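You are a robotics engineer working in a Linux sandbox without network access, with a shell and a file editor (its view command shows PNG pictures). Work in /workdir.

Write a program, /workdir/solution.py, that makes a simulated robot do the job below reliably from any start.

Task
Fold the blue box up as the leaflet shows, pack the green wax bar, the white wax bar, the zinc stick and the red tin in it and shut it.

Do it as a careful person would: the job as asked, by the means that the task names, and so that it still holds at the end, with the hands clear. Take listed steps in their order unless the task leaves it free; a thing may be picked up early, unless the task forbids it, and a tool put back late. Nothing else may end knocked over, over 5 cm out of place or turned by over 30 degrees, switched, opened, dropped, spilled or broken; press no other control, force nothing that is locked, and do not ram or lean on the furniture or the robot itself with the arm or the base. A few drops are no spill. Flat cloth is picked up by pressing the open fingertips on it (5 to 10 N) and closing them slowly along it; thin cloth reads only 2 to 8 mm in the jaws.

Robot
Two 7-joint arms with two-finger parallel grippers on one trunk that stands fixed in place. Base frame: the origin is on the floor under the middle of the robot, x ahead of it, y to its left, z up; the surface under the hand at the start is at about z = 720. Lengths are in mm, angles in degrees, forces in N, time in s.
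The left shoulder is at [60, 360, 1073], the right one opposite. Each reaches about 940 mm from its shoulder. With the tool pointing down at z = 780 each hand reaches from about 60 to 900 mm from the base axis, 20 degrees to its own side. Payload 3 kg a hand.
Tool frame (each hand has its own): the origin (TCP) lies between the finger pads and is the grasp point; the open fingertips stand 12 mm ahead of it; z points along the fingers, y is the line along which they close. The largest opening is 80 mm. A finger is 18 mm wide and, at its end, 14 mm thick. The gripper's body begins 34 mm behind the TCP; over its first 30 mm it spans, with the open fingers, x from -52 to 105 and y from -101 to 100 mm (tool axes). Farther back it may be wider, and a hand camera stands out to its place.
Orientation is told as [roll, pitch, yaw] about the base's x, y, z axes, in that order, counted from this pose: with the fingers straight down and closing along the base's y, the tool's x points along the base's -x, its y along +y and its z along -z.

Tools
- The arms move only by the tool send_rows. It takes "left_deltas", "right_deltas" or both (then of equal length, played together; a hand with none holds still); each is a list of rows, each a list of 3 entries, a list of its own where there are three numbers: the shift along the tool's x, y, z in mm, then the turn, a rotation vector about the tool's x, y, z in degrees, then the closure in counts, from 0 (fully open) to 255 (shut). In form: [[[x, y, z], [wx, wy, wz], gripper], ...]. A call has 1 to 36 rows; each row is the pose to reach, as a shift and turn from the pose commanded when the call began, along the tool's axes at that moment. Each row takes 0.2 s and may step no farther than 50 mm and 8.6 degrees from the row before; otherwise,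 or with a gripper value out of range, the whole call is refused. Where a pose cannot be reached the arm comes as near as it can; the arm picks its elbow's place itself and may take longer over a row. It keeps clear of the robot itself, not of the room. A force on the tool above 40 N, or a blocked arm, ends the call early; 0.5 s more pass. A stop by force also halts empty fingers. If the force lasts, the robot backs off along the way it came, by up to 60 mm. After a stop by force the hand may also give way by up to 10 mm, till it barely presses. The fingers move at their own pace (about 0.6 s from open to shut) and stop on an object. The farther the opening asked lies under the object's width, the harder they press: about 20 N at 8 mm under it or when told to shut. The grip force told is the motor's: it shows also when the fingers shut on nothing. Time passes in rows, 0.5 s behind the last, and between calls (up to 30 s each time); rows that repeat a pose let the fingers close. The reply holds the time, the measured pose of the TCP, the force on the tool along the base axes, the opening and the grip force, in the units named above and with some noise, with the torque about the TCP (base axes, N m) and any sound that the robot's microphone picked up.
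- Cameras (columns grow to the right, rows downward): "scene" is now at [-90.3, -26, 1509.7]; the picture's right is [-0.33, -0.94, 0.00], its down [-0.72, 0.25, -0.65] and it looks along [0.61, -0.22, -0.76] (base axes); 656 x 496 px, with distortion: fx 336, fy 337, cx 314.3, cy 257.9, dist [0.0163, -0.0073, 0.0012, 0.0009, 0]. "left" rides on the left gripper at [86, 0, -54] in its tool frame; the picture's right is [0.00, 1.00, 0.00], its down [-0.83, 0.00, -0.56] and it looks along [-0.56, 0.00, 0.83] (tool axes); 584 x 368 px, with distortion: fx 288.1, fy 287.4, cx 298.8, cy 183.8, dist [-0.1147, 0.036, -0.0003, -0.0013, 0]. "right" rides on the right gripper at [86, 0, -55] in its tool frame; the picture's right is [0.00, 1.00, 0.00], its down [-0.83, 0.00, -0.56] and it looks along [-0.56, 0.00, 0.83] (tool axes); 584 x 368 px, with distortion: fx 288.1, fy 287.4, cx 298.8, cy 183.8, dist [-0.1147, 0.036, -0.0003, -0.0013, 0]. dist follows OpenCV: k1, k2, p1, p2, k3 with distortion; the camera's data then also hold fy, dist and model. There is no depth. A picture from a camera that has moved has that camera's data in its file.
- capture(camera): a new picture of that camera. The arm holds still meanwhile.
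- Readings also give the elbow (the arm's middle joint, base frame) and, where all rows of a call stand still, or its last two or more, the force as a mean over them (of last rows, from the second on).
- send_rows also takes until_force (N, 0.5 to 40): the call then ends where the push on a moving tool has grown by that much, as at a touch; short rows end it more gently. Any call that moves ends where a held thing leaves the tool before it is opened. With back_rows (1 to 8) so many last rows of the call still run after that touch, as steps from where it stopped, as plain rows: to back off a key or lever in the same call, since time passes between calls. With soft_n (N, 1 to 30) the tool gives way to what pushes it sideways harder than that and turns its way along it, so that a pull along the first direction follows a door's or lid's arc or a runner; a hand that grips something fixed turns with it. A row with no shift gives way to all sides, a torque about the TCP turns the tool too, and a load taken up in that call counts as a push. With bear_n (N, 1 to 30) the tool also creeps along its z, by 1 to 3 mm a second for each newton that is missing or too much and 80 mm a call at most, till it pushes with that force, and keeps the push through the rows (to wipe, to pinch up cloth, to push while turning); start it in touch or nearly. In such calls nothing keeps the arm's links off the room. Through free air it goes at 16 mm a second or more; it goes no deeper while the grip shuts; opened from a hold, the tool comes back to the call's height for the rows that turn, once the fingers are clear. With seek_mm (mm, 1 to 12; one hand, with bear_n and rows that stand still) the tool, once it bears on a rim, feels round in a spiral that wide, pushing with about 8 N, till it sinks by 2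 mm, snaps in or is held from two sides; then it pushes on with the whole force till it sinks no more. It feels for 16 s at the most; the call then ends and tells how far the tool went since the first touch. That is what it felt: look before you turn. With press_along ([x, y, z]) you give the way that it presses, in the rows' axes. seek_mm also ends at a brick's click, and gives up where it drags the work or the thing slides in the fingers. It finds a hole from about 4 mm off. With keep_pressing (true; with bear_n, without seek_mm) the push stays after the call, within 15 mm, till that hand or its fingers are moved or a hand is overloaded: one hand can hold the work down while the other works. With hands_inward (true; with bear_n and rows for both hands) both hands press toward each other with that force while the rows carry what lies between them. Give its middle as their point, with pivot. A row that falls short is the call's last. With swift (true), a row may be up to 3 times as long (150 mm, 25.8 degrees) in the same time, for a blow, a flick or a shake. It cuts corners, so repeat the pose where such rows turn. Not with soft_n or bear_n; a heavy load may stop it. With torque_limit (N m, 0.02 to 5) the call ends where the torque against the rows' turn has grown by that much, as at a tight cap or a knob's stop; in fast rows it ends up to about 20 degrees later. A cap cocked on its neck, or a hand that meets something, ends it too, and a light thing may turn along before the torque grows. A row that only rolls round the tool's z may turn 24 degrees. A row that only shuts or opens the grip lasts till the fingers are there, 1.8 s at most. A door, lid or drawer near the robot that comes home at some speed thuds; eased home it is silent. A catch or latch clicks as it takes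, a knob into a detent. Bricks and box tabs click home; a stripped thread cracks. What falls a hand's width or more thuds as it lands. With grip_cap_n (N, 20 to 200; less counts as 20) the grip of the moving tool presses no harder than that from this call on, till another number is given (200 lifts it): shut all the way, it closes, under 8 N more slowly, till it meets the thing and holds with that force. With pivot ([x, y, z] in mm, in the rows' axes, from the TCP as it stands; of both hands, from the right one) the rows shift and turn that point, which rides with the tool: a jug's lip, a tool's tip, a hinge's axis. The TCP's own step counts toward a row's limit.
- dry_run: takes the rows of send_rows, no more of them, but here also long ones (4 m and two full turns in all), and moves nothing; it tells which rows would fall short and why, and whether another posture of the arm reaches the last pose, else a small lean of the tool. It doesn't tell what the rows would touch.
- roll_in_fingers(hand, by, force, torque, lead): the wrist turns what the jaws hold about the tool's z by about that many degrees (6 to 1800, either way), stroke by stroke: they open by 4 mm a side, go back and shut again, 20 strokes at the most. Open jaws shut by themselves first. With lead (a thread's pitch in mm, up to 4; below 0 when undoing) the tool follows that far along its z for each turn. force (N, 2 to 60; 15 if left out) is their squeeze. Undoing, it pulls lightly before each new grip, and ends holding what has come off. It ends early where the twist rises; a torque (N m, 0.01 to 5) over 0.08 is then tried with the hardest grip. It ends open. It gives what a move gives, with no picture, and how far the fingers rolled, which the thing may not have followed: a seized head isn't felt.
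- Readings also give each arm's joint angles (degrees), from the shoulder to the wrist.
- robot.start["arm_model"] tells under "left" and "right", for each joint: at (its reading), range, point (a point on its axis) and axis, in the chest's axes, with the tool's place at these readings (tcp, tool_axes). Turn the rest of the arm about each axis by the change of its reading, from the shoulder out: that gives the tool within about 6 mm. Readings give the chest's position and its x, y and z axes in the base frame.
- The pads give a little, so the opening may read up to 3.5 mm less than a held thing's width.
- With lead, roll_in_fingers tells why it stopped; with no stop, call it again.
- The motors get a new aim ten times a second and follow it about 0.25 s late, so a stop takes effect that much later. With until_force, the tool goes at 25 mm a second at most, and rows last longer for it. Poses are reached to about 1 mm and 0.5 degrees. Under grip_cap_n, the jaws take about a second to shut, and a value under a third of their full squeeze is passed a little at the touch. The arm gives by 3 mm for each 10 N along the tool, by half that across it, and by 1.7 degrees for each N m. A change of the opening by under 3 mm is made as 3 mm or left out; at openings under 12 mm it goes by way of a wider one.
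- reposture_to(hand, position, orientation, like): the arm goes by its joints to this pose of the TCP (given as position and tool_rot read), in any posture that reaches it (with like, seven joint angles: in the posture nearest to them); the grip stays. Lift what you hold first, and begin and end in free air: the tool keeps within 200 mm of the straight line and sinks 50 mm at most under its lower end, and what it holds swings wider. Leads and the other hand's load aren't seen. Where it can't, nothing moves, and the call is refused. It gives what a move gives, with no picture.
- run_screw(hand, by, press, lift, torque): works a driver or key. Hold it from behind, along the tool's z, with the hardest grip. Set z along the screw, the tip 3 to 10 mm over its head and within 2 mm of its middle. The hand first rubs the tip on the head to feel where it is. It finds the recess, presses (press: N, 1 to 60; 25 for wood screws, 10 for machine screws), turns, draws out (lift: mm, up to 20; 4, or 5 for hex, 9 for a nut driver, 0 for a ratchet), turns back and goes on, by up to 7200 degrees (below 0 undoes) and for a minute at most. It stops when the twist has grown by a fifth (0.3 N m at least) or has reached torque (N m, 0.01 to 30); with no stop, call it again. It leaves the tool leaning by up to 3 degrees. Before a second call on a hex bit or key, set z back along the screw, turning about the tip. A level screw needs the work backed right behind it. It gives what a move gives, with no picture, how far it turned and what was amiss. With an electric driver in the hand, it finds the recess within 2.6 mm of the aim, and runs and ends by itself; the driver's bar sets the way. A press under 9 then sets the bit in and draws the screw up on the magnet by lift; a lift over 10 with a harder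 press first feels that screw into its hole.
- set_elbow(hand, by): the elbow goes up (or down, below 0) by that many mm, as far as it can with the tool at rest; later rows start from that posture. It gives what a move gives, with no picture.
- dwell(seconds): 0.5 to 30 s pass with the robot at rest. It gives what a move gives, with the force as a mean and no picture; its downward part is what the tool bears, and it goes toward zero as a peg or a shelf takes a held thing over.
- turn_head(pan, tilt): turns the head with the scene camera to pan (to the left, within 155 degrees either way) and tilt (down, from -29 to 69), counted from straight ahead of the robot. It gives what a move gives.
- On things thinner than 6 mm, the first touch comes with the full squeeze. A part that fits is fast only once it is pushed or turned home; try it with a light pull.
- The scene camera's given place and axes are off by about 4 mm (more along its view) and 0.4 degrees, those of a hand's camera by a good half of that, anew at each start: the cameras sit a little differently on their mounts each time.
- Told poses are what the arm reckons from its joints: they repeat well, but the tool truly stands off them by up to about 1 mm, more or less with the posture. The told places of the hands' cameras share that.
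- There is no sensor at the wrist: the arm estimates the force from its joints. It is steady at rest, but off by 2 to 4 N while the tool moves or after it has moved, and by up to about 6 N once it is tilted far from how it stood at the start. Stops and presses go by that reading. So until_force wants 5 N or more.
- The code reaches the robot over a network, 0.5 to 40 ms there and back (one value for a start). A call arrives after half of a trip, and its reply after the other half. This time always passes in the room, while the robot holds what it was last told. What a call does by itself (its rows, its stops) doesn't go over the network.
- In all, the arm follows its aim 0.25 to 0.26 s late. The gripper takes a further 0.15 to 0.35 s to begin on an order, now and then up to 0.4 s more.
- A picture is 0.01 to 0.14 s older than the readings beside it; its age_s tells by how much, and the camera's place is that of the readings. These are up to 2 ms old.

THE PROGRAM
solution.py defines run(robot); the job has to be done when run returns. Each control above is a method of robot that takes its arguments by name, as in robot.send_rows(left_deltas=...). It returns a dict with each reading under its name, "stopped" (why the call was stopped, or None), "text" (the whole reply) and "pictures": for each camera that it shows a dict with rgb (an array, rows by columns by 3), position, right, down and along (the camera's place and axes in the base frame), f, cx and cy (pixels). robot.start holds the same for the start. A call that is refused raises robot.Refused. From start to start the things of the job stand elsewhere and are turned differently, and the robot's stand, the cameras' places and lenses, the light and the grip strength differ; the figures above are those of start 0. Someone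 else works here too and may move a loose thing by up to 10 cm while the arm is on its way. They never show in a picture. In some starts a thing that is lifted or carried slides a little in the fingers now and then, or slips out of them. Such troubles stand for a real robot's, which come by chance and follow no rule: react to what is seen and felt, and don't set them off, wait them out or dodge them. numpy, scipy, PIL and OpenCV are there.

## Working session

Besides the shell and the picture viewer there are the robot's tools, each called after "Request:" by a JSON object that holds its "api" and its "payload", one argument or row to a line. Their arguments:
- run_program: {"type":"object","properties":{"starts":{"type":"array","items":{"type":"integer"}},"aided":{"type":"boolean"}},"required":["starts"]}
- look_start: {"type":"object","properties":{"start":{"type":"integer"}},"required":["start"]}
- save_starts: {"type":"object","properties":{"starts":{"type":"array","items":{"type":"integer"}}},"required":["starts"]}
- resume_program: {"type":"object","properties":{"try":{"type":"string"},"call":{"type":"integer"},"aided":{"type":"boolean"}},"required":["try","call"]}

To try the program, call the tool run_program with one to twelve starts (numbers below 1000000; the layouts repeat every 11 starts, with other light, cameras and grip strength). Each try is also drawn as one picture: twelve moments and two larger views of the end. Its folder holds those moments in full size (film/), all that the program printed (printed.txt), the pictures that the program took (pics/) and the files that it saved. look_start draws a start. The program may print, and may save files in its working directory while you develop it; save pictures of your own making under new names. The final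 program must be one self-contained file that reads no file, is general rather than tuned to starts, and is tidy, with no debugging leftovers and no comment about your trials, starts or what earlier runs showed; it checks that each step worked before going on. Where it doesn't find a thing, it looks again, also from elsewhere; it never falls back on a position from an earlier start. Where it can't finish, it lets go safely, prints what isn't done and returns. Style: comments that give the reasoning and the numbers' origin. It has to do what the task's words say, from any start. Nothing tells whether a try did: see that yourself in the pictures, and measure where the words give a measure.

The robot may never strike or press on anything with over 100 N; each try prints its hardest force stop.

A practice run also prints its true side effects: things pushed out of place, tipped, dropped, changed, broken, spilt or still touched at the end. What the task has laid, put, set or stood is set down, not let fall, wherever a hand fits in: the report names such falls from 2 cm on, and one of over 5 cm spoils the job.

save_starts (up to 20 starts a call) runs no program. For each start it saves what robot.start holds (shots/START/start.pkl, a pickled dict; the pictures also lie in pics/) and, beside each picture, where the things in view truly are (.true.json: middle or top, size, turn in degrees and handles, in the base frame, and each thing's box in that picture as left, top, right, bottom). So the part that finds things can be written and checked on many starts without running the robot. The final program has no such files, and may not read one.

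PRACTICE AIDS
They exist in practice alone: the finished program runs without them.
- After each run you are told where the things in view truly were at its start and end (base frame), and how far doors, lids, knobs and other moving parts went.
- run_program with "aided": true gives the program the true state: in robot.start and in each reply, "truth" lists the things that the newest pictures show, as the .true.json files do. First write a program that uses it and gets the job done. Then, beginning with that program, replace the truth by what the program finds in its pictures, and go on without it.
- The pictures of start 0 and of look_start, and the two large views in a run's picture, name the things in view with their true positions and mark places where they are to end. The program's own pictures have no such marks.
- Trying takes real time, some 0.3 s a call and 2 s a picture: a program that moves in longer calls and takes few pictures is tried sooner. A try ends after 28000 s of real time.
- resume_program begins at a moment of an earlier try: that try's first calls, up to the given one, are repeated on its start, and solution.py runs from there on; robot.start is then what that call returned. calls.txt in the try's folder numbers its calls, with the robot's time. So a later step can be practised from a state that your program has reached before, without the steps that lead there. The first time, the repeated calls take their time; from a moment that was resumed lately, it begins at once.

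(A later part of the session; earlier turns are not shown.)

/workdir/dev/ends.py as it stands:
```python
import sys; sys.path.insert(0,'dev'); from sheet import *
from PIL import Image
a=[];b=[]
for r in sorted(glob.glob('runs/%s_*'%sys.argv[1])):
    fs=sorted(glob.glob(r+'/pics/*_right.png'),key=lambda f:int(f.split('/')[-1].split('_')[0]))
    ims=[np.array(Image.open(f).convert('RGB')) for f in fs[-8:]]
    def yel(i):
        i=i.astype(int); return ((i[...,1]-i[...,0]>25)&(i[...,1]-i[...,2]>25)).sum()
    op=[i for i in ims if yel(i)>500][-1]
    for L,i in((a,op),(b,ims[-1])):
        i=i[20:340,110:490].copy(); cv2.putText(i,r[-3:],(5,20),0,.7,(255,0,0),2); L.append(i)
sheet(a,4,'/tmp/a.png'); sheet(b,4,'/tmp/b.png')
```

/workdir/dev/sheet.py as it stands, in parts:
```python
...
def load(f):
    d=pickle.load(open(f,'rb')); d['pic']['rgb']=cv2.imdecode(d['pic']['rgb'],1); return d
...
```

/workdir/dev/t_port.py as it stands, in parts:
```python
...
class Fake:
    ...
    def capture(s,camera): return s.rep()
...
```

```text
truly, parts that move: blue box inner wall turns from 90 (shut) to 0 (open) degrees: 0 at the start, -0.4 to 110.8 on the way, 90.5 at the end; blue box wall top turns from 90 (shut) to 0 (open) degrees: -0 at the start, -0 to 98.5 on the way, 88.5 at the end; blue box front wall turns from 90 (shut) to 0 (open) degrees: -0 at the start, -0.1 to 91.5 on the way, 89.2 at the end; blue box right front ear turns from 90 (shut) to 0 (open) degrees: 0 at the start, -27.8 to 148.5 on the way, 89.5 at the end; blue box left front ear turns from 90 (shut) to 0 (open) degrees: 0 at the start, -38 to 149.9 on the way, 89.5 at the end; blue box left back ear turns from 90 (shut) to 0 (open) degrees: 0 at the start, -38.6 to 159.5 on the way, 89.3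 at the end; blue box left side turns from 90 (shut) to 0 (open) degrees: 0 at the start, 0 to 150.8 on the way, 89.8 at the end; blue box right side turns from 90 (shut) to 0 (open) degrees: 0 at the start, 0 to 147.9 on the way, 89.2 at the end
Getting the white wax bar out of the way: the jaws did not get the white wax bar
Getting the left lid wing folded up: stopped in row 8 (right hand): the force on the tool passed its limit at 46 N (the readings are from after the stop); the commanded pose is now the measured one
The box is folded, packed and shut.

start 256: the program ran to its end; ended at 1291 s after 675 calls; force stops 0; side effects: none; picture: runs/123_start256/film.png
truly, at the start (base frame, mm): blue box middle [572.0, -365.0, 721.0], turned -85.0 degrees; green wax bar middle [458.0, -117.0, 732.0], turned 63.0 degrees; blue box inside top [574.0, -365.0, 723.0], turned -85.0 degrees; white wax bar middle [601.0, -67.0, 732.0], turned 10.0 degrees; zinc stick middle [697.0, -638.0, 733.0], turned 127.0 degrees; red tin middle [679.0, -547.0, 731.0], turned -15.0 degrees; blue box right front ear middle [492.0, -483.0, 721.0], turned to 0.0 degrees (shut 90.0, open 0.0); blue box right side middle [582.0, -476.0, 721.0], turned to 0.0 degrees (shut 90.0, open 0.0); blue box inner wall middle [439.0, -376.0, 721.0], turned to 0.0 degrees (shut 90.0, open 0.0); blue box wall top middle [461.0, -374.0, 721.0], turned to -0.0 degrees (shut 90.0, open 0.0); blue box front wall middle [484.0, -372.0, 721.0], turned to -0.0 degrees (shut 90.0, open 0.0); blue box right back ear middle [669.0, -468.0, 721.0], turned to 0.0 degrees (shut 90.0, open 0.0); blue box left front ear middle [473.0, -262.0, 721.0], turned to 0.0 degrees (shut 90.0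, open 0.0); blue box back wall middle [661.0, -357.0, 721.0], turned to -0.0 degrees (shut 90.0, open 0.0); blue box left side middle [563.0, -254.0, 721.0], turned to 0.0 degrees (shut 90.0, open 0.0); leaflet middle [765.0, 62.0, 853.0], turned -80.0 degrees
truly, at the end (base frame, mm): blue box middle [536.0, -225.0, 721.0], turned -165.0 degrees; green wax bar middle [584.0, -202.0, 735.0], turned 105.0 degrees; blue box inside top [536.0, -227.0, 723.0], turned -165.0 degrees; white wax bar middle [484.0, -229.0, 735.0], turned -75.0 degrees; red tin middle [533.0, -214.0, 734.0], turned 27.0 degrees; blue box lid middle [538.0, -232.0, 760.0], turned to 93.7 degrees (shut 90.0, open 0.0); blue box left back ear middle [620.0, -271.0, 741.0], turned to 89.2 degrees (shut 90.0, open 0.0); blue box back wall middle [554.0, -293.0, 741.0], turned to 86.8 degrees (shut 90.0, open 0.0); blue box left lid wing middle [620.0, -207.0, 746.0], turned to 93.6 degrees (shut 90.0, open 0.0); blue box left side middle [625.0, -201.0, 741.0], turned to 89.1 degrees (shut 90.0, open 0.0); blue box wall top middle [519.0, -161.0, 761.0], turned to 87.7 degrees (shut 90.0, open 0.0); blue box right back ear middle [486.0, -307.0, 741.0], turned to 89.2 degrees (shut 90.0, open 0.0); blue box lid flap middle [521.0, -169.0, 744.0], turned to 85.6 degrees (shut 90.0, open 0.0); blue box inner wall middle [520.0, -165.0, 742.0], turned to 91.3 degrees (shut 90.0, open 0.0); blue box left front ear middle [584.0, -144.0, 741.0], turned to 89.5 degrees (shut 90.0, open 0.0); blue box right lid wing middle [453.0, -252.0, 746.0], turned to 89.8 degrees (shut 90.0, open 0.0)
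truly, parts that move: blue box right front ear turns from 90 (shut) to 0 (open) degrees: 0 at the start, -22.3 to 148.8 on the way, 89.5 at the end; blue box right side turns from 90 (shut) to 0 (open) degrees: 0 at the start, 0 to 145.8 on the way, 89 at the end; blue box inner wall turns from 90 (shut) to 0 (open) degrees: 0 at the start, -0.5 to 110.7 on the way, 91.3 at the end; blue box wall top turns from 90 (shut) to 0 (open) degrees: -0 at the start, -0 to 98.5 on the way, 87.7 at the end; blue box front wall turns from 90 (shut) to 0 (open) degrees: -0 at the start, -0.1 to 91.1 on the way, 89.2 at the end; blue box right back ear turns from 90 (shut) to 0 (open) degrees: 0 at the start, -22.8 to 155.5 on the way, 89.2 at the end; blue box left front ear turns from 90 (shut) to 0 (open) degrees: 0 at the start, -31.4 to 151.9 on the way, 89.5 at the end; blue box back wall turns from 90 (shut) to 0 (open) degrees: -0 at the start, -0.5 to 90.7 on the way, 86.8 at the end
The box is folded, packed and shut.

start 257: the program ran to its end; ended at 1453 s after 747 calls; force stops 1, the hardest at 40 N; side effects: none; picture: runs/123_start257/film.png
truly, at the start (base frame, mm): blue box middle [501.0, -463.0, 721.0], turned -111.0 degrees; green wax bar middle [592.0, -187.0, 732.0], turned 119.0 degrees; blue box inside top [503.0, -464.0, 723.0], turned -111.0 degrees; white wax bar middle [540.0, -80.0, 732.0], turned 147.0 degrees; zinc stick middle [641.0, -709.0, 733.0], turned -55.0 degrees; red tin middle [435.0, -691.0, 731.0], turned 151.0 degrees; blue box right front ear middle [378.0, -535.0, 721.0], turned to 0.0 degrees (shut 90.0, open 0.0); blue box right side middle [461.0, -567.0, 721.0], turned to 0.0 degrees (shut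 90.0, open 0.0); blue box front wall middle [418.0, -432.0, 721.0], turned to -0.0 degrees (shut 90.0, open 0.0); blue box wall top middle [397.0, -424.0, 721.0], turned to -0.0 degrees (shut 90.0, open 0.0); blue box inner wall middle [376.0, -416.0, 721.0], turned to 0.0 degrees (shut 90.0, open 0.0); blue box right back ear middle [544.0, -598.0, 721.0], turned to 0.0 degrees (shut 90.0, open 0.0); blue box back wall middle [584.0, -495.0, 721.0], turned to -0.0 degrees (shut 90.0, open 0.0); blue box left front ear middle [456.0, -328.0, 721.0], turned to 0.0 degrees (shut 90.0, open 0.0); blue box left side middle [541.0, -359.0, 721.0], turned to 0.0 degrees (shut 90.0, open 0.0); blue box right lid wing middle [628.0, -620.0, 721.0], turned to 0.0 degrees (shut 90.0, open 0.0)
truly, at the end (base frame, mm): blue box middle [537.0, -169.0, 721.0], turned -174.0 degrees; green wax bar middle [588.0, -154.0, 735.0], turned 96.0 degrees; blue box inside top [537.0, -171.0, 723.0], turned -174.0 degrees; white wax bar middle [484.0, -163.0, 735.0], turned 96.0 degrees; blue box lid middle [538.0, -176.0, 760.0], turned to 94.0 degrees (shut 90.0, open 0.0); blue box left back ear middle [613.0, -228.0, 741.0], turned to 89.2 degrees (shut 90.0, open 0.0); blue box back wall middle [544.0, -239.0, 741.0], turned to 86.8 degrees (shut 90.0, open 0.0); blue box left lid wing middle [623.0, -165.0, 745.0], turned to 94.1 degrees (shut 90.0, open 0.0); blue box left side middle [628.0, -160.0, 741.0], turned to 89.7 degrees (shut 90.0, open 0.0); blue box wall top middle [531.0, -103.0, 761.0], turned to 88.8 degrees (shut 90.0, open 0.0); blue box lid flap middle [531.0, -111.0, 743.0], turned to 85.3 degrees (shut 90.0, open 0.0); blue box inner wall middle [531.0,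 -107.0, 742.0], turned to 90.2 degrees (shut 90.0, open 0.0); blue box left front ear middle [598.0, -97.0, 741.0], turned to 89.5 degrees (shut 90.0, open 0.0); blue box right lid wing middle [451.0, -182.0, 745.0], turned to 89.7 degrees (shut 90.0, open 0.0); blue box front wall middle [530.0, -100.0, 741.0], turned to 89.2 degrees (shut 90.0, open 0.0); blue box right side middle [446.0, -178.0, 741.0], turned to 89.2 degrees (shut 90.0, open 0.0)
truly, parts that move: blue box right front ear turns from 90 (shut) to 0 (open) degrees: 0 at the start, -28.2 to 148.2 on the way, 89.5 at the end; blue box right side turns from 90 (shut) to 0 (open) degrees: 0 at the start, 0 to 148.3 on the way, 89.2 at the end; blue box front wall turns from 90 (shut) to 0 (open) degrees: -0 at the start, -0.1 to 91.2 on the way, 89.2 at the end; blue box wall top turns from 90 (shut) to 0 (open) degrees: -0 at the start, -0 to 98.6 on the way, 88.8 at the end; blue box inner wall turns from 90 (shut) to 0 (open) degrees: 0 at the start, -0.6 to 103.6 on the way, 90.2 at the end; blue box right back ear turns from 90 (shut) to 0 (open) degrees: 0 at the start, -28.9 to 160.4 on the way, 89.2 at the end; blue box back wall turns from 90 (shut) to 0 (open) degrees: -0 at the start, -0.5 to 90.8 on the way, 86.8 at the end; blue box left front ear turns from 90 (shut) to 0 (open) degrees: 0 at the start, -60.2 to 150.2 on the way, 89.5 at the end
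The box is folded, packed and shut.

start 258: the program ran to its end; ended at 1303 s after 680 calls; force stops 1, the hardest at 40 N; side effects: none; picture: runs/123_start258/film.png
truly, at the start (base frame, mm): blue box middle [623.0, -259.0, 721.0], turned -90.0 degrees; green wax bar middle [567.0, 66.0, 732.0], turned 90.0 degrees; blue box inside top [624.0, -259.0, 723.0], turned -90.0 degrees; white wax bar middle [502.0, -65.0, 732.0], turned 173.0 degrees; zinc stick middle [599.0, -562.0, 733.0], turned -116.0 degrees; red tin middle [683.0, -492.0, 731.0], turned -135.0 degrees; leaflet middle [710.0, 154.0, 853.0], turned -79.0 degrees; blue box right front ear middle [533.0, -370.0, 721.0], turned to 0.0 degrees (shut 90.0, open 0.0); blue box inner wall middle [489.0, -259.0, 721.0], turned to 0.0 degrees (shut 90.0, open 0.0); blue box wall top middle [511.0, -259.0, 721.0], turned to -0.0 degrees (shut 90.0, open 0.0); blue box left side middle [623.0, -148.0, 721.0], turned to 0.0 degrees (shut 90.0, open 0.0); blue box front wall middle [534.0, -259.0, 721.0], turned to -0.0 degrees (shut 90.0, open 0.0); blue box right side middle [623.0, -370.0, 721.0], turned to 0.0 degrees (shut 90.0, open 0.0); blue box left front ear middle [533.0, -148.0, 721.0], turned to 0.0 degrees (shut 90.0, open 0.0); blue box left back ear middle [711.0, -148.0, 721.0], turned to 0.0 degrees (shut 90.0, open 0.0); blue box left lid wing middle [797.0, -158.0, 721.0], turned to 0.0 degrees (shut 90.0, open 0.0)
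truly, at the end (base frame, mm): blue box middle [545.0, -225.0, 721.0], turned -169.0 degrees; green wax bar middle [595.0, -204.0, 735.0], turned 101.0 degrees; blue box inside top [546.0, -227.0, 723.0], turned -169.0 degrees; white wax bar middle [492.0, -224.0, 735.0], turned 101.0 degrees; blue box lid middle [547.0, -232.0, 760.0], turned to 93.7 degrees (shut 90.0, open 0.0); blue box left back ear middle [626.0, -276.0, 741.0], turned to 89.2 degrees (shut 90.0, open 0.0); blue box back wall middle [559.0, -294.0, 741.0], turned to 86.8 degrees (shut 90.0, open 0.0); blue box left lid wing middle [630.0, -213.0, 746.0], turned to 95.3 degrees (shut 90.0, open 0.0); blue box left side middle [635.0, -207.0, 741.0], turned to 89.7 degrees (shut 90.0, open 0.0); blue box wall top middle [532.0, -160.0, 761.0], turned to 88.9 degrees (shut 90.0, open 0.0); blue box right back ear middle [490.0, -303.0, 741.0], turned to 89.2 degrees (shut 90.0, open 0.0); blue box lid flap middle [534.0, -168.0, 744.0], turned to 85.5 degrees (shut 90.0, open 0.0); blue box inner wall middle [533.0, -164.0, 742.0], turned to 90.0 degrees (shut 90.0, open 0.0); blue box left front ear middle [599.0, -147.0, 741.0], turned to 89.5 degrees (shut 90.0, open 0.0); blue box right lid wing middle [461.0, -247.0, 745.0], turned to 89.6 degrees (shut 90.0, open 0.0); blue box front wall middle [532.0, -157.0, 741.0], turned to 89.2 degrees (shut 90.0, open 0.0)
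truly, parts that move: blue box right front ear turns from 90 (shut) to 0 (open) degrees: 0 at the start, -27.8 to 147.4 on the way, 89.5 at the end; blue box inner wall turns from 90 (shut) to 0 (open) degrees: 0 at the start, -0.1 to 103.4 on the way, 90 at the end; blue box wall top turns from 90 (shut) to 0 (open) degrees: -0 at the start, -0 to 98.5 on the way, 88.9 at the end; blue box left side turns from 90 (shut) to 0 (open) degrees: 0 at the start, 0 to 151.3 on the way, 89.7 at the end; blue box front wall turns from 90 (shut) to 0 (open) degrees: -0 at the start, -0.1 to 91.5 on the way, 89.2 at the end; blue box right side turns from 90 (shut) to 0 (open) degrees: 0 at the start, 0 to 148.1 on the way, 89.3 at the end; blue box left front ear turns from 90 (shut) to 0 (open) degrees: 0 at the start, -39.9 to 149.5 on the way, 89.5 at the end; blue box left back ear turns from 90 (shut) to 0 (open) degrees: 0 at the start, -40.5 to 157.8 on the way, 89.2 at the end
Getting the front wall rolled over and locked: stopped in row 4 (left hand): the force on the tool passed its limit at 40 N (the readings are from after the stop); the commanded pose is now the measured one
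The box is folded, packed and shut.

start 259: the program ran to its end; ended at 1278 s after 670 calls; force stops 0; side effects: none; picture: runs/123_start259/film.png
truly, at the start (base frame, mm): blue box middle [588.0, -295.0, 721.0], turned -81.0 degrees; green wax bar middle [639.0, -18.0, 732.0], turned -118.0 degrees; blue box inside top [589.0, -295.0, 723.0], turned -81.0 degrees; white wax bar middle [547.0, -70.0, 732.0], turned -98.0 degrees; zinc stick middle [562.0, -560.0, 733.0], turned -168.0 degrees; red tin middle [760.0, -494.0, 731.0], turned -66.0 degrees; blue box right front ear middle [516.0, -419.0, 721.0], turned to 0.0 degrees (shut 90.0, open 0.0); blue box right side middle [605.0, -405.0, 721.0], turned to 0.0 degrees (shut 90.0, open 0.0); blue box inner wall middle [455.0, -316.0, 721.0], turned to -0.0 degrees (shut 90.0, open 0.0); blue box wall top middle [478.0, -312.0, 721.0], turned to -0.0 degrees (shut 90.0, open 0.0); blue box front wall middle [500.0, -309.0, 721.0], turned to -0.0 degrees (shut 90.0, open 0.0); blue box left front ear middle [482.0, -200.0, 721.0], turned to 0.0 degrees (shut 90.0, open 0.0); blue box left side middle [570.0, -185.0, 721.0], turned to 0.0 degrees (shut 90.0, open 0.0); blue box right back ear middle [692.0, -391.0, 721.0], turned to 0.0 degrees (shut 90.0, open 0.0); blue box left back ear middle [657.0, -172.0, 721.0], turned to 0.0 degrees (shut 90.0, open 0.0); blue box back wall middle [675.0, -281.0, 721.0], turned to -0.0 degrees (shut 90.0, open 0.0)
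truly, at the end (base frame, mm): blue box middle [569.0, -195.0, 721.0], turned -170.0 degrees; green wax bar middle [620.0, -178.0, 735.0], turned -80.0 degrees; blue box inside top [569.0, -197.0, 723.0], turned -170.0 degrees; white wax bar middle [517.0, -196.0, 735.0], turned -80.0 degrees; red tin middle [569.0, -186.0, 734.0], turned -40.0 degrees; blue box lid middle [570.0, -202.0, 760.0], turned to 93.3 degrees (shut 90.0, open 0.0); blue box left back ear middle [649.0, -248.0, 741.0], turned to 89.3 degrees (shut 90.0, open 0.0); blue box back wall middle [581.0, -264.0, 741.0], turned to 86.8 degrees (shut 90.0, open 0.0); blue box left lid wing middle [654.0, -185.0, 746.0], turned to 94.0 degrees (shut 90.0, open 0.0); blue box left side middle [659.0, -179.0, 741.0], turned to 89.0 degrees (shut 90.0, open 0.0); blue box wall top middle [557.0, -130.0, 761.0], turned to 88.6 degrees (shut 90.0, open 0.0); blue box lid flap middle [559.0, -138.0, 745.0], turned to 85.9 degrees (shut 90.0, open 0.0); blue box right back ear middle [512.0, -272.0, 741.0], turned to 89.2 degrees (shut 90.0, open 0.0); blue box inner wall middle [558.0, -134.0, 742.0], turned to 90.3 degrees (shut 90.0, open 0.0); blue box left front ear middle [624.0, -119.0, 741.0], turned to 89.5 degrees (shut 90.0, open 0.0); blue box right lid wing middle [484.0, -215.0, 746.0], turned to 90.2 degrees (shut 90.0, open 0.0)
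truly, parts that move: blue box right front ear turns from 90 (shut) to 0 (open) degrees: 0 at the start, -19.2 to 148.7 on the way, 89.5 at the end; blue box right side turns from 90 (shut) to 0 (open) degrees: 0 at the start, 0 to 144.7 on the way, 89 at the end; blue box inner wall turns from 90 (shut) to 0 (open) degrees: -0 at the start, -0.6 to 108 on the way, 90.3 at the end; blue box wall top turns from 90 (shut) to 0 (open) degrees: -0 at the start, -0 to 98.6 on the way, 88.6 at the end; blue box front wall turns from 90 (shut) to 0 (open) degrees: -0 at the start, -0.1 to 91.6 on the way, 89.2 at the end; blue box left front ear turns from 90 (shut) to 0 (open) degrees: 0 at the start, -34.8 to 155 on the way, 89.5 at the end; blue box left side turns from 90 (shut) to 0 (open) degrees: 0 at the start, 0 to 150 on the way, 89 at the end; blue box right back ear turns from 90 (shut) to 0 (open) degrees: 0 at the start, -19.7 to 154.3 on the way, 89.2 at the end
Getting the green wax bar out of the way: the jaws did not get the green wax bar
The box is folded, packed and shut.

start 260: the program ran to its end; ended at 1336 s after 687 calls; force stops 0; side effects: none; picture: runs/123_start260/film.png
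truly, at the start (base frame, mm): blue box middle [628.0, -283.0, 721.0], turned -91.0 degrees; green wax bar middle [508.0, -56.0, 732.0], turned -62.0 degrees; blue box inside top [629.0, -283.0, 723.0], turned -91.0 degrees; white wax bar middle [599.0, 6.0, 732.0], turned 4.0 degrees; zinc stick middle [561.0, -484.0, 733.0], turned 80.0 degrees; red tin middle [762.0, -463.0, 731.0], turned 30.0 degrees; blue box left side middle [630.0, -172.0, 721.0], turned to 0.0 degrees (shut 90.0, open 0.0); blue box left back ear middle [718.0, -174.0, 721.0], turned to 0.0 degrees (shut 90.0, open 0.0); blue box right front ear middle [536.0, -393.0, 721.0], turned to 0.0 degrees (shut 90.0, open 0.0); leaflet middle [950.0, 95.0, 853.0], turned -95.0 degrees; blue box left front ear middle [540.0, -171.0, 721.0], turned to 0.0 degrees (shut 90.0, open 0.0); blue box left lid wing middle [804.0, -185.0, 721.0], turned to 0.0 degrees (shut 90.0, open 0.0); blue box right side middle [626.0, -394.0, 721.0], turned to 0.0 degrees (shut 90.0, open 0.0); blue box inner wall middle [494.0, -281.0, 721.0], turned to 0.0 degrees (shut 90.0, open 0.0); blue box wall top middle [516.0, -281.0, 721.0], turned to -0.0 degrees (shut 90.0, open 0.0); blue box front wall middle [539.0, -282.0, 721.0], turned to -0.0 degrees (shut 90.0, open 0.0)
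truly, at the end (base frame, mm): blue box middle [547.0, -204.0, 721.0], turned -167.0 degrees; blue box inside top [548.0, -206.0, 723.0], turned -167.0 degrees; white wax bar middle [493.0, -206.0, 735.0], turned -77.0 degrees; blue box lid middle [549.0, -211.0, 760.0], turned to 93.5 degrees (shut 90.0, open 0.0); blue box left back ear middle [630.0, -252.0, 741.0], turned to 89.3 degrees (shut 90.0, open 0.0); blue box back wall middle [563.0, -272.0, 741.0], turned to 86.8 degrees (shut 90.0, open 0.0); blue box left lid wing middle [632.0, -189.0, 746.0], turned to 93.4 degrees (shut 90.0, open 0.0); blue box left side middle [636.0, -183.0, 741.0], turned to 90.0 degrees (shut 90.0, open 0.0); blue box wall top middle [532.0, -140.0, 761.0], turned to 88.3 degrees (shut 90.0, open 0.0); blue box right back ear middle [495.0, -284.0, 741.0], turned to 89.2 degrees (shut 90.0, open 0.0); blue box lid flap middle [534.0, -148.0, 745.0], turned to 85.7 degrees (shut 90.0, open 0.0); blue box inner wall middle [533.0, -143.0, 742.0], turned to 90.6 degrees (shut 90.0, open 0.0); blue box right lid wing middle [464.0, -229.0, 746.0], turned to 90.1 degrees (shut 90.0, open 0.0); blue box front wall middle [531.0, -136.0, 741.0], turned to 89.2 degrees (shut 90.0, open 0.0); blue box right side middle [458.0, -225.0, 741.0], turned to 89.0 degrees (shut 90.0, open 0.0)
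truly, parts that move: blue box left side turns from 90 (shut) to 0 (open) degrees: 0 at the start, 0 to 154.1 on the way, 90 at the end; blue box left back ear turns from 90 (shut) to 0 (open) degrees: 0 at the start, -50.8 to 159.4 on the way, 89.3 at the end; blue box right front ear turns from 90 (shut) to 0 (open) degrees: 0 at the start, -21.1 to 148.5 on the way, 89.5 at the end; blue box left front ear turns from 90 (shut) to 0 (open) degrees: 0 at the start, -50.2 to 151.5 on the way, 89.5 at the end; blue box left lid wing turns from 90 (shut) to 0 (open) degrees: 0 at the start, 0 to 158.1 on the way, 93.4 at the end; blue box right side turns from 90 (shut) to 0 (open) degrees: 0 at the start, 0 to 145.4 on the way, 89 at the end; blue box inner wall turns from 90 (shut) to 0 (open) degrees: 0 at the start, -0.4 to 105.1 on the way, 90.6 at the end; blue box wall top turns from 90 (shut) to 0 (open) degrees: -0 at the start, -0 to 98.5 on the way, 88.3 at the end
The box is folded, packed and shut.

start 261: the program ran to its end; ended at 1400 s after 723 calls; force stops 1, the hardest at 42 N; side effects: none; picture: runs/123_start261/film.png
truly, at the start (base frame, mm): blue box middle [637.0, -303.0, 721.0], turned -91.0 degrees; green wax bar middle [463.0, -51.0, 732.0], turned 23.0 degrees; blue box inside top [639.0, -303.0, 723.0], turned -91.0 degrees; white wax bar middle [595.0, -18.0, 732.0], turned -58.0 degrees; zinc stick middle [639.0, -587.0, 733.0], turned 74.0 degrees; red tin middle [644.0, -488.0, 731.0], turned 134.0 degrees; blue box left front ear middle [550.0, -191.0, 721.0], turned to 0.0 degrees (shut 90.0, open 0.0); blue box inner wall middle [503.0, -301.0, 721.0], turned to 0.0 degrees (shut 90.0, open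 0.0); blue box right front ear middle [545.0, -412.0, 721.0], turned to 0.0 degrees (shut 90.0, open 0.0); blue box wall top middle [526.0, -301.0, 721.0], turned to -0.0 degrees (shut 90.0, open 0.0); blue box front wall middle [548.0, -302.0, 721.0], turned to -0.0 degrees (shut 90.0, open 0.0); blue box left side middle [640.0, -192.0, 721.0], turned to 0.0 degrees (shut 90.0, open 0.0); blue box right side middle [635.0, -415.0, 721.0], turned to 0.0 degrees (shut 90.0, open 0.0); blue box left back ear middle [728.0, -194.0, 721.0], turned to 0.0 degrees (shut 90.0, open 0.0); leaflet middle [820.0, 121.0, 853.0], turned -78.0 degrees
truly, at the end (base frame, mm): blue box middle [536.0, -202.0, 721.0], turned -165.0 degrees; green wax bar middle [584.0, -176.0, 735.0], turned -75.0 degrees; blue box inside top [536.0, -204.0, 723.0], turned -165.0 degrees; white wax bar middle [484.0, -205.0, 735.0], turned -75.0 degrees; zinc stick middle [549.0, -245.0, 736.0], turned -165.0 degrees; red tin middle [535.0, -189.0, 734.0], turned 169.0 degrees; blue box lid middle [537.0, -209.0, 760.0], turned to 93.4 degrees (shut 90.0, open 0.0); blue box left back ear middle [620.0, -247.0, 741.0], turned to 89.2 degrees (shut 90.0, open 0.0); blue box back wall middle [554.0, -270.0, 741.0], turned to 86.7 degrees (shut 90.0, open 0.0); blue box left lid wing middle [620.0, -184.0, 746.0], turned to 92.6 degrees (shut 90.0, open 0.0); blue box left side middle [624.0, -178.0, 741.0], turned to 89.1 degrees (shut 90.0, open 0.0); blue box wall top middle [518.0, -138.0, 761.0], turned to 88.0 degrees (shut 90.0, open 0.0); blue box right back ear middle [486.0, -284.0, 741.0], turned to 89.2 degrees (shut 90.0, open 0.0); blue box lid flap middle [520.0, -146.0, 745.0],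 turned to 85.8 degrees (shut 90.0, open 0.0); blue box inner wall middle [519.0, -142.0, 742.0], turned to 90.9 degrees (shut 90.0, open 0.0); blue box left front ear middle [583.0, -121.0, 741.0], turned to 89.5 degrees (shut 90.0, open 0.0)
truly, parts that move: blue box left front ear turns from 90 (shut) to 0 (open) degrees: 0 at the start, -27.9 to 147.7 on the way, 89.5 at the end; blue box inner wall turns from 90 (shut) to 0 (open) degrees: 0 at the start, 0 to 106.2 on the way, 90.9 at the end; blue box right front ear turns from 90 (shut) to 0 (open) degrees: 0 at the start, -22.6 to 150 on the way, 89.5 at the end; blue box wall top turns from 90 (shut) to 0 (open) degrees: -0 at the start, -0 to 98.2 on the way, 88 at the end; blue box front wall turns from 90 (shut) to 0 (open) degrees: -0 at the start, -0.1 to 91.7 on the way, 89.2 at the end; blue box left side turns from 90 (shut) to 0 (open) degrees: 0 at the start, 0 to 148.2 on the way, 89.1 at the end; blue box right side turns from 90 (shut) to 0 (open) degrees: 0 at the start, 0 to 145.9 on the way, 89 at the end; blue box left back ear turns from 90 (shut) to 0 (open) degrees: 0 at the start, -28.5 to 159.4 on the way, 89.2 at the end
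Getting the white wax bar out of the way: the jaws did not get the white wax bar
Getting the left lid wing folded up: stopped in row 6 (right hand): the force on the tool passed its limit at 42 N (the readings are from after the stop); the commanded pose is now the measured one
The box is folded, packed and shut.

start 262: the program ran to its end; ended at 1432 s after 734 calls; force stops 1, the hardest at 76 N; side effects: none; picture: runs/123_start262/film.png
truly, at the start (base frame, mm): blue box middle [463.0, -449.0, 721.0], turned -60.0 degrees; green wax bar middle [517.0, -91.0, 732.0], turned -121.0 degrees; blue box inside top [465.0, -448.0, 723.0], turned -60.0 degrees; white wax bar middle [526.0, -208.0, 732.0], turned -75.0 degrees; zinc stick middle [601.0, -627.0, 733.0], turned 60.0 degrees; red tin middle [497.0, -765.0, 731.0], turned -70.0 degrees; blue box front wall middle [386.0, -493.0, 721.0], turned to -0.0 degrees (shut 90.0, open 0.0); blue box wall top middle [366.0, -505.0, 721.0], turned to -0.0 degrees (shut 90.0, open 0.0); blue box right front ear middle [441.0, -590.0, 721.0], turned to 0.0 degrees (shut 90.0, open 0.0); blue box inner wall middle [347.0, -516.0, 721.0], turned to -0.0 degrees (shut 90.0, open 0.0); blue box right side middle [519.0, -545.0, 721.0], turned to 0.0 degrees (shut 90.0, open 0.0); blue box left front ear middle [330.0, -398.0, 721.0], turned to -0.0 degrees (shut 90.0, open 0.0); blue box left side middle [407.0, -353.0, 721.0], turned to 0.0 degrees (shut 90.0, open 0.0); blue box back wall middle [540.0, -404.0, 721.0], turned to -0.0 degrees (shut 90.0, open 0.0); blue box right back ear middle [595.0, -500.0, 721.0], turned to 0.0 degrees (shut 90.0, open 0.0); leaflet middle [784.0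, -52.0, 853.0], turned -98.0 degrees
truly, at the end (base frame, mm): blue box middle [506.0, -253.0, 721.0], turned -166.0 degrees; green wax bar middle [555.0, -231.0, 735.0], turned -76.0 degrees; blue box inside top [507.0, -255.0, 723.0], turned -166.0 degrees; white wax bar middle [453.0, -256.0, 735.0], turned -76.0 degrees; blue box lid middle [508.0, -260.0, 760.0], turned to 93.4 degrees (shut 90.0, open 0.0); blue box left back ear middle [590.0, -300.0, 741.0], turned to 89.3 degrees (shut 90.0, open 0.0); blue box back wall middle [524.0, -321.0, 741.0], turned to 86.7 degrees (shut 90.0, open 0.0); blue box left lid wing middle [591.0, -236.0, 746.0], turned to 93.5 degrees (shut 90.0, open 0.0); blue box left side middle [595.0, -230.0, 741.0], turned to 89.9 degrees (shut 90.0, open 0.0); blue box wall top middle [490.0, -189.0, 761.0], turned to 88.0 degrees (shut 90.0, open 0.0); blue box lid flap middle [492.0, -197.0, 745.0], turned to 85.8 degrees (shut 90.0, open 0.0); blue box right back ear middle [455.0, -334.0, 741.0], turned to 89.2 degrees (shut 90.0, open 0.0); blue box inner wall middle [491.0, -193.0, 742.0], turned to 91.0 degrees (shut 90.0, open 0.0); blue box right lid wing middle [423.0, -279.0, 746.0], turned to 89.9 degrees (shut 90.0, open 0.0); blue box front wall middle [489.0, -186.0, 741.0], turned to 89.2 degrees (shut 90.0, open 0.0); blue box right side middle [417.0, -276.0, 741.0], turned to 89.1 degrees (shut 90.0, open 0.0)
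truly, parts that move: blue box front wall turns from 90 (shut) to 0 (open) degrees: -0 at the start, -0.1 to 91.4 on the way, 89.2 at the end; blue box wall top turns from 90 (shut) to 0 (open) degrees: -0 at the start, -0 to 98.4 on the way, 88 at the end; blue box right front ear turns from 90 (shut) to 0 (open) degrees: 0 at the start, -27.6 to 152.5 on the way, 89.5 at the end; blue box inner wall turns from 90 (shut) to 0 (open) degrees: -0 at the start, -0 to 108.1 on the way, 91 at the end; blue box right side turns from 90 (shut) to 0 (open) degrees: 0 at the start, 0 to 147.7 on the way, 89.1 at the end; blue box left front ear turns from 90 (shut) to 0 (open) degrees: -0 at the start, -37.5 to 150.7 on the way, 89.5 at the end; blue box left side turns from 90 (shut) to 0 (open) degrees: 0 at the start, 0 to 150.7 on the way, 89.9 at the end; blue box back wall turns from 90 (shut) to 0 (open) degrees: -0 at the start, -0.4 to 90.7 on the way, 86.7 at the end
Getting the left lid wing folded up: stopped (right hand): the force on the tool passed its limit at 76 N (the readings are from after the stop); the commanded pose is now the measured one
The box is folded, packed and shut.

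start 263: the program ran to its end; ended at 1273 s after 662 calls; force stops 1, the hardest at 44 N; side effects: none; picture: runs/123_start263/film.png
truly, at the start (base frame, mm): blue box middle [713.0, -192.0, 721.0], turned 91.0 degrees; green wax bar middle [488.0, 2.0, 732.0], turned 103.0 degrees; blue box inside top [711.0, -192.0, 723.0], turned 91.0 degrees; white wax bar middle [650.0, 38.0, 732.0], turned 30.0 degrees; zinc stick middle [650.0, -586.0, 733.0], turned 127.0 degrees; red tin middle [799.0, -470.0, 731.0], turned 125.0 degrees; blue box right lid wing middle [537.0, -92.0, 721.0], turned to 0.0 degrees (shut 90.0, open 0.0); blue box right back ear middle [624.0, -82.0, 721.0], turned to 0.0 degrees (shut 90.0, open 0.0); blue box right side middle [712.0, -81.0, 721.0], turned to 0.0 degrees (shut 90.0, open 0.0); blue box lid middle [541.0, -194.0, 721.0], turned to 0.0 degrees (shut 90.0, open 0.0); blue box back wall middle [624.0, -193.0, 721.0], turned to -0.0 degrees (shut 90.0, open 0.0); blue box lid flap middle [461.0, -194.0, 721.0], turned to 0.0 degrees (shut 90.0, open 0.0); blue box left lid wing middle [539.0, -295.0, 721.0], turned to 0.0 degrees (shut 90.0, open 0.0); blue box right front ear middle [802.0, -80.0, 721.0], turned to 0.0 degrees (shut 90.0, open 0.0); blue box left back ear middle [626.0, -304.0, 721.0], turned to 0.0 degrees (shut 90.0, open 0.0); blue box left side middle [714.0, -303.0, 721.0], turned to 0.0 degrees (shut 90.0, open 0.0)
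truly, at the end (base frame, mm): blue box middle [557.0, -206.0, 721.0], turned -166.0 degrees; green wax bar middle [607.0, -184.0, 735.0], turned 104.0 degrees; blue box inside top [558.0, -208.0, 723.0], turned -166.0 degrees; white wax bar middle [504.0, -208.0, 735.0], turned 104.0 degrees; blue box lid middle [559.0, -213.0, 760.0], turned to 93.6 degrees (shut 90.0, open 0.0); blue box left back ear middle [641.0, -253.0, 741.0], turned to 89.3 degrees (shut 90.0, open 0.0); blue box back wall middle [575.0, -274.0, 741.0], turned to 86.8 degrees (shut 90.0, open 0.0); blue box left lid wing middle [642.0, -189.0, 746.0], turned to 94.7 degrees (shut 90.0, open 0.0); blue box left side middle [646.0, -183.0, 741.0], turned to 90.1 degrees (shut 90.0, open 0.0); blue box wall top middle [541.0, -142.0, 761.0], turned to 88.3 degrees (shut 90.0, open 0.0); blue box right back ear middle [506.0, -287.0, 741.0], turned to 89.2 degrees (shut 90.0, open 0.0); blue box lid flap middle [543.0, -150.0, 744.0], turned to 85.6 degrees (shut 90.0, open 0.0); blue box inner wall middle [542.0, -146.0, 742.0], turned to 90.6 degrees (shut 90.0, open 0.0); blue box left front ear middle [606.0, -125.0, 741.0], turned to 89.5 degrees (shut 90.0, open 0.0); blue box right lid wing middle [474.0, -232.0, 746.0], turned to 89.7 degrees (shut 90.0, open 0.0); blue box front wall middle [540.0, -139.0, 741.0], turned to 89.2 degrees (shut 90.0, open 0.0)
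truly, parts that move: blue box right lid wing turns from 90 (shut) to 0 (open) degrees: 0 at the start, 0 to 151.4 on the way, 89.7 at the end; blue box right back ear turns from 90 (shut) to 0 (open) degrees: 0 at the start, -22.9 to 157.7 on the way, 89.2 at the end; blue box right side turns from 90 (shut) to 0 (open) degrees: 0 at the start, 0 to 145.9 on the way, 89 at the end; blue box lid turns from 90 (shut) to 0 (open) degrees: 0 at the start, -0.2 to 93.6 on the way, 93.6 at the end; blue box back wall turns from 90 (shut) to 0 (open) degrees: -0 at the start, -1 to 90.8 on the way, 86.8 at the end; blue box lid flap turns from 90 (shut) to 0 (open) degrees: 0 at the start, 0 to 102.3 on the way, 85.6 at the end; blue box left lid wing turns from 90 (shut) to 0 (open) degrees: 0 at the start, 0 to 160.1 on the way, 94.7 at the end; blue box right front ear turns from 90 (shut) to 0 (open) degrees: 0 at the start, -22.5 to 150.7 on the way, 89.5 at the end
Getting the white wax bar packed: stopped in row 14 (right hand): the held thing left the tool; the commanded pose is now the measured one
The box is folded, packed and shut.
```

```bash
cd /workdir; python3 dev/ends.py 123; grep -n -i "stop" runs/123_start262/calls.txt | head; grep -n -i "stop" runs/123_start254/calls.txt | head -5; head -5 runs/123_start262/calls.txt
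```

```text
1 2.0 s reposture_to
2 4.6 s reposture_to
3 6.5 s reposture_to
4 6.5 s capture
5 12.1 s reposture_to
```

View /tmp/a.png

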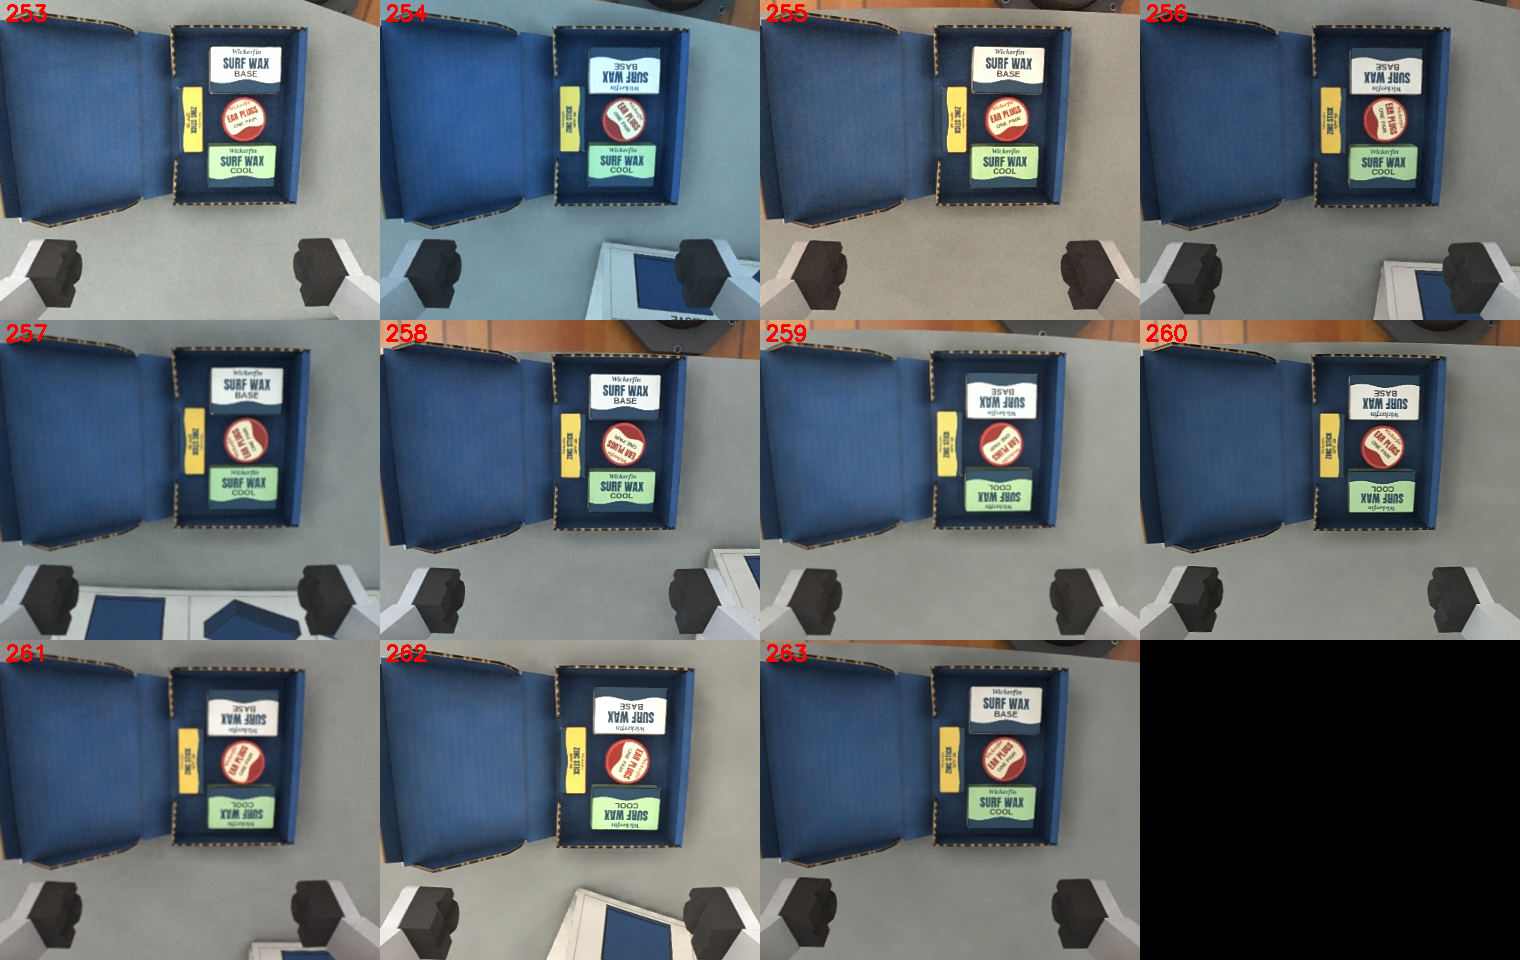

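View /tmp/b.png

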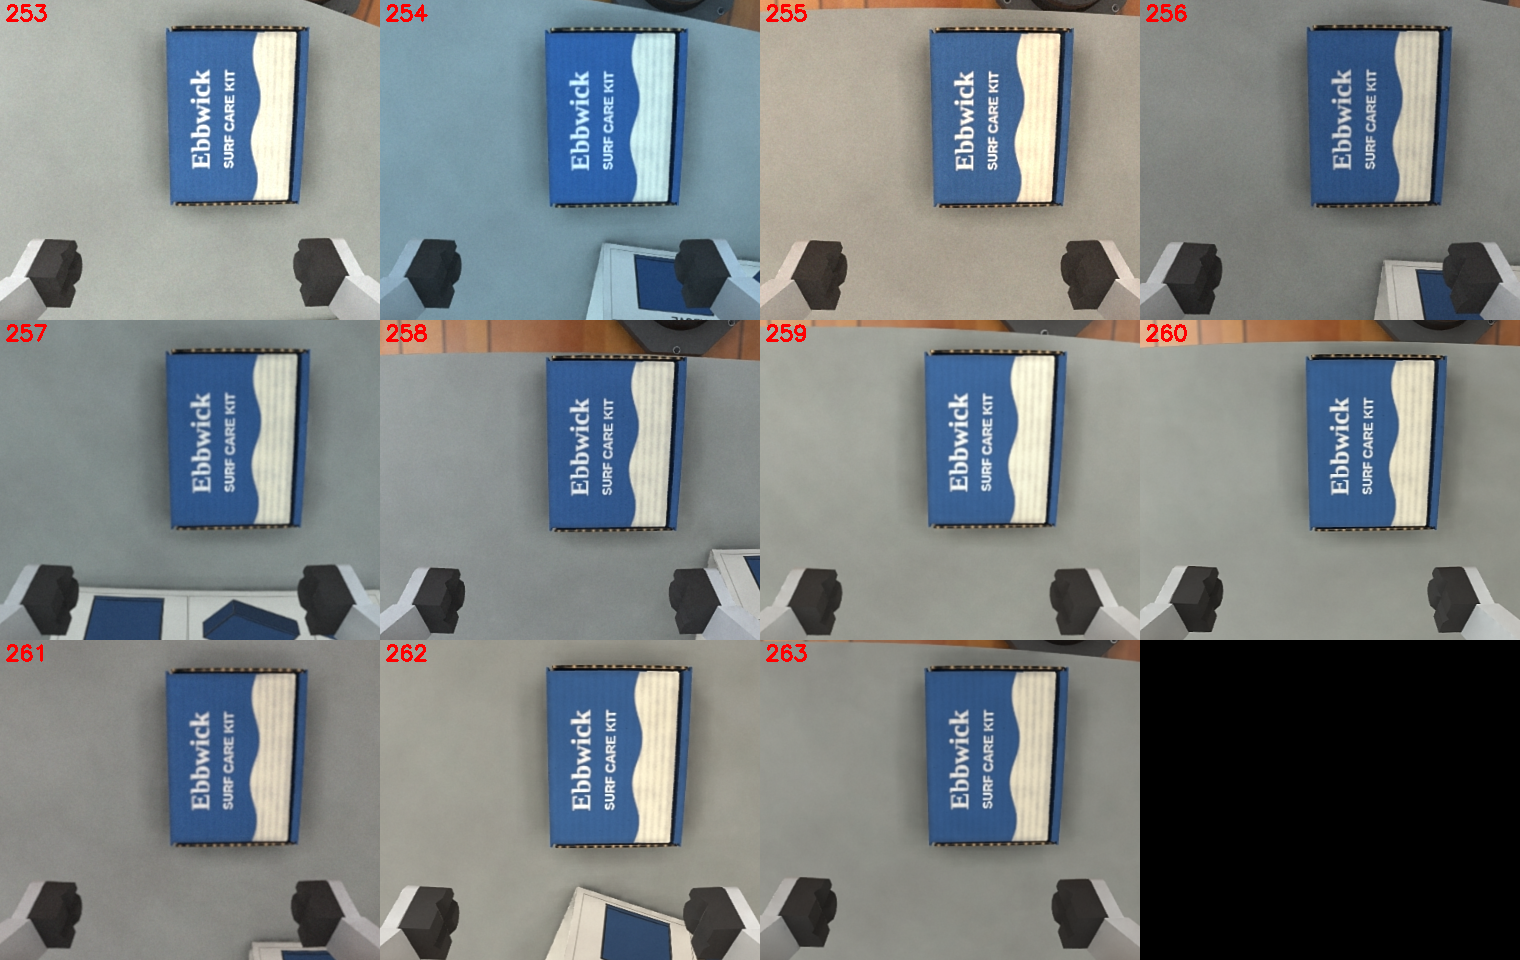

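```bash
cd /workdir; awk '{printf "%s:%s:%s ", $1, $2, substr($4,1,3)} ' runs/123_start262/calls.txt | tr ' ' '\n' | sed -n 440,560p | tr '\n' ' '; ls runs/123_start262/pics | grep png | tr '\n' ' '
```

```text
440:864.4:sen 441:866.6:sen 442:868.5:sen 443:870.2:sen 444:871.9:sen 445:873.4:sen 446:874.9:sen 447:877.0:sen 448:884.5:dwe 449:886.5:sen 450:887.4:sen 451:888.2:sen 452:889.8:rep 453:891.5:sen 454:893.3:sen 455:896.5:rep 456:897.8:sen 457:900.7:rep 458:900.8:cap 459:902.5:rep 460:902.5:cap 461:907.6:rep 462:910.0:rep 463:910.0:cap 464:911.8:sen 465:914.0:rep 466:914.7:sen 467:916.2:sen 468:916.9:sen 469:919.5:rep 470:922.1:rep 471:922.1:cap 472:926.4:rep 473:928.6:rep 474:928.6:cap 475:930.6:sen 476:933.2:rep 477:934.9:sen 478:937.9:sen 479:939.4:sen 480:940.5:sen 481:941.6:sen 482:947.3:sen 483:949.4:sen 484:951.5:sen 485:953.6:sen 486:959.6:dwe 487:960.9:sen 488:962.0:sen 489:963.5:sen 490:964.6:sen 491:967.3:rep 492:968.0:sen 493:968.9:sen 494:971.6:rep 495:971.6:cap 496:975.9:rep 497:978.1:rep 498:978.1:cap 499:981.5:rep 500:984.8:rep 501:986.4:sen 502:989.5:rep 503:992.6:rep 504:994.1:sen 505:995.8:sen 506:997.4:sen 507:998.5:sen 508:999.6:sen 509:1000.7:sen 510:1002.0:sen 511:1003.3:sen 512:1005.2:sen 513:1006.9:sen 514:1008.6:sen 515:1010.1:sen 516:1011.6:sen 517:1013.7:sen 518:1021.2:dwe 519:1023.1:sen 520:1024.0:sen 521:1025.5:sen 522:1026.8:rep 523:1028.5:sen 524:1029.8:sen 525:1033.0:rep 526:1035.0:sen 527:1038.0:rep 528:1038.0:cap 529:1040.0:rep 530:1040.0:cap 531:1042.8:sen 532:1044.8:rep 533:1046.5:sen 534:1049.4:sen 535:1050.9:sen 536:1052.0:sen 537:1057.7:sen 538:1059.8:sen 539:1061.9:sen 540:1064.0:sen 541:1070.0:dwe 542:1071.3:sen 543:1072.4:sen 544:1073.9:sen 545:1074.8:sen 546:1075.6:sen 547:1076.5:sen 548:1078.4:rep 549:1078.4:cap 550:1081.9:sen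 551:1084.0:rep 552:1087.2:rep 553:1088.7:sen 554:1090.4:sen 555:1091.9:sen 556:1093.2:sen 557:1094.3:sen 558:1095.4:sen 559:1096.5:sen 560:1097.8:sen 000_left.png 000_right.png 000_scene.png 005_scene.png 008_right.png 010_right.png 013_right.png 030_right.png 033_right.png 050_right.png 053_right.png 071_right.png 077_right.png 090_right.png 105_right.png 128_right.png 161_right.png 163_right.png 176_right.png 197_right.png 228_right.png 230_right.png 256_right.png 268_right.png 293_right.png 295_right.png 298_right.png 301_right.png 317_right.png 340_right.png 343_right.png 391_right.png 394_right.png 410_right.png 412_right.png 415_right.png 452_right.png 454_right.png 457_right.png 477_right.png 480_right.png 511_right.png 513_right.png 517_right.png 525_right.png 528_right.png 550_right.png 553_right.png 584_right.png 586_right.png 606_right.png 635_right.png 637_right.png 640_right.png 666_right.png 669_right.png 671_right.png 685_right.png 687_right.png 689_right.png 691_right.png 706_right.png 708_right.png 710_right.png 712_right.png 714_right.png 725_right.png 727_right.png 729_right.png 731_right.png 733_right.png 747_right.png 749_right.png 751_right.png 753_right.png 767_right.png 769_right.png 772_right.png 796_right.png 
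```

```bash
cd /workdir; cat > solution.py <<'E'
import cv2, numpy as np
def run(robot):
    print(robot.start["text"])
    r=robot.capture(camera="scene")
    cv2.imwrite("s.png",cv2.resize(np.asarray(r["pictures"]["scene"]["rgb"],np.uint8)[...,::-1],None,fx=1.6,fy=1.6))
E
python3 - <<'E'
import json
for n in (513,517,525,528): 
    d=json.load(open('/workdir/runs/123_start262/pics/%d_right.json'%n)); print(n,{k:d[k] for k in d if k in('position','along','right')})
E
```

```text
513 {'position': [500.4, -310.3, 1059.1], 'right': [-0.263, 0.9648, -0.0008], 'along': [0.2049, 0.055, -0.9773]}
517 {'position': [591.4, 96.0, 1058.9], 'right': [-0.7334, -0.6798, -0.0005], 'along': [-0.1443, 0.1563, -0.9772]}
525 {'position': [500.0, -310.9, 1059.2], 'right': [-0.2642, 0.9645, -0.0004], 'along': [0.2084, 0.0567, -0.9764]}
528 {'position': [591.8, 96.6, 1059.2], 'right': [-0.7335, -0.6796, 0.0073], 'along': [-0.148, 0.1492, -0.9777]}
```

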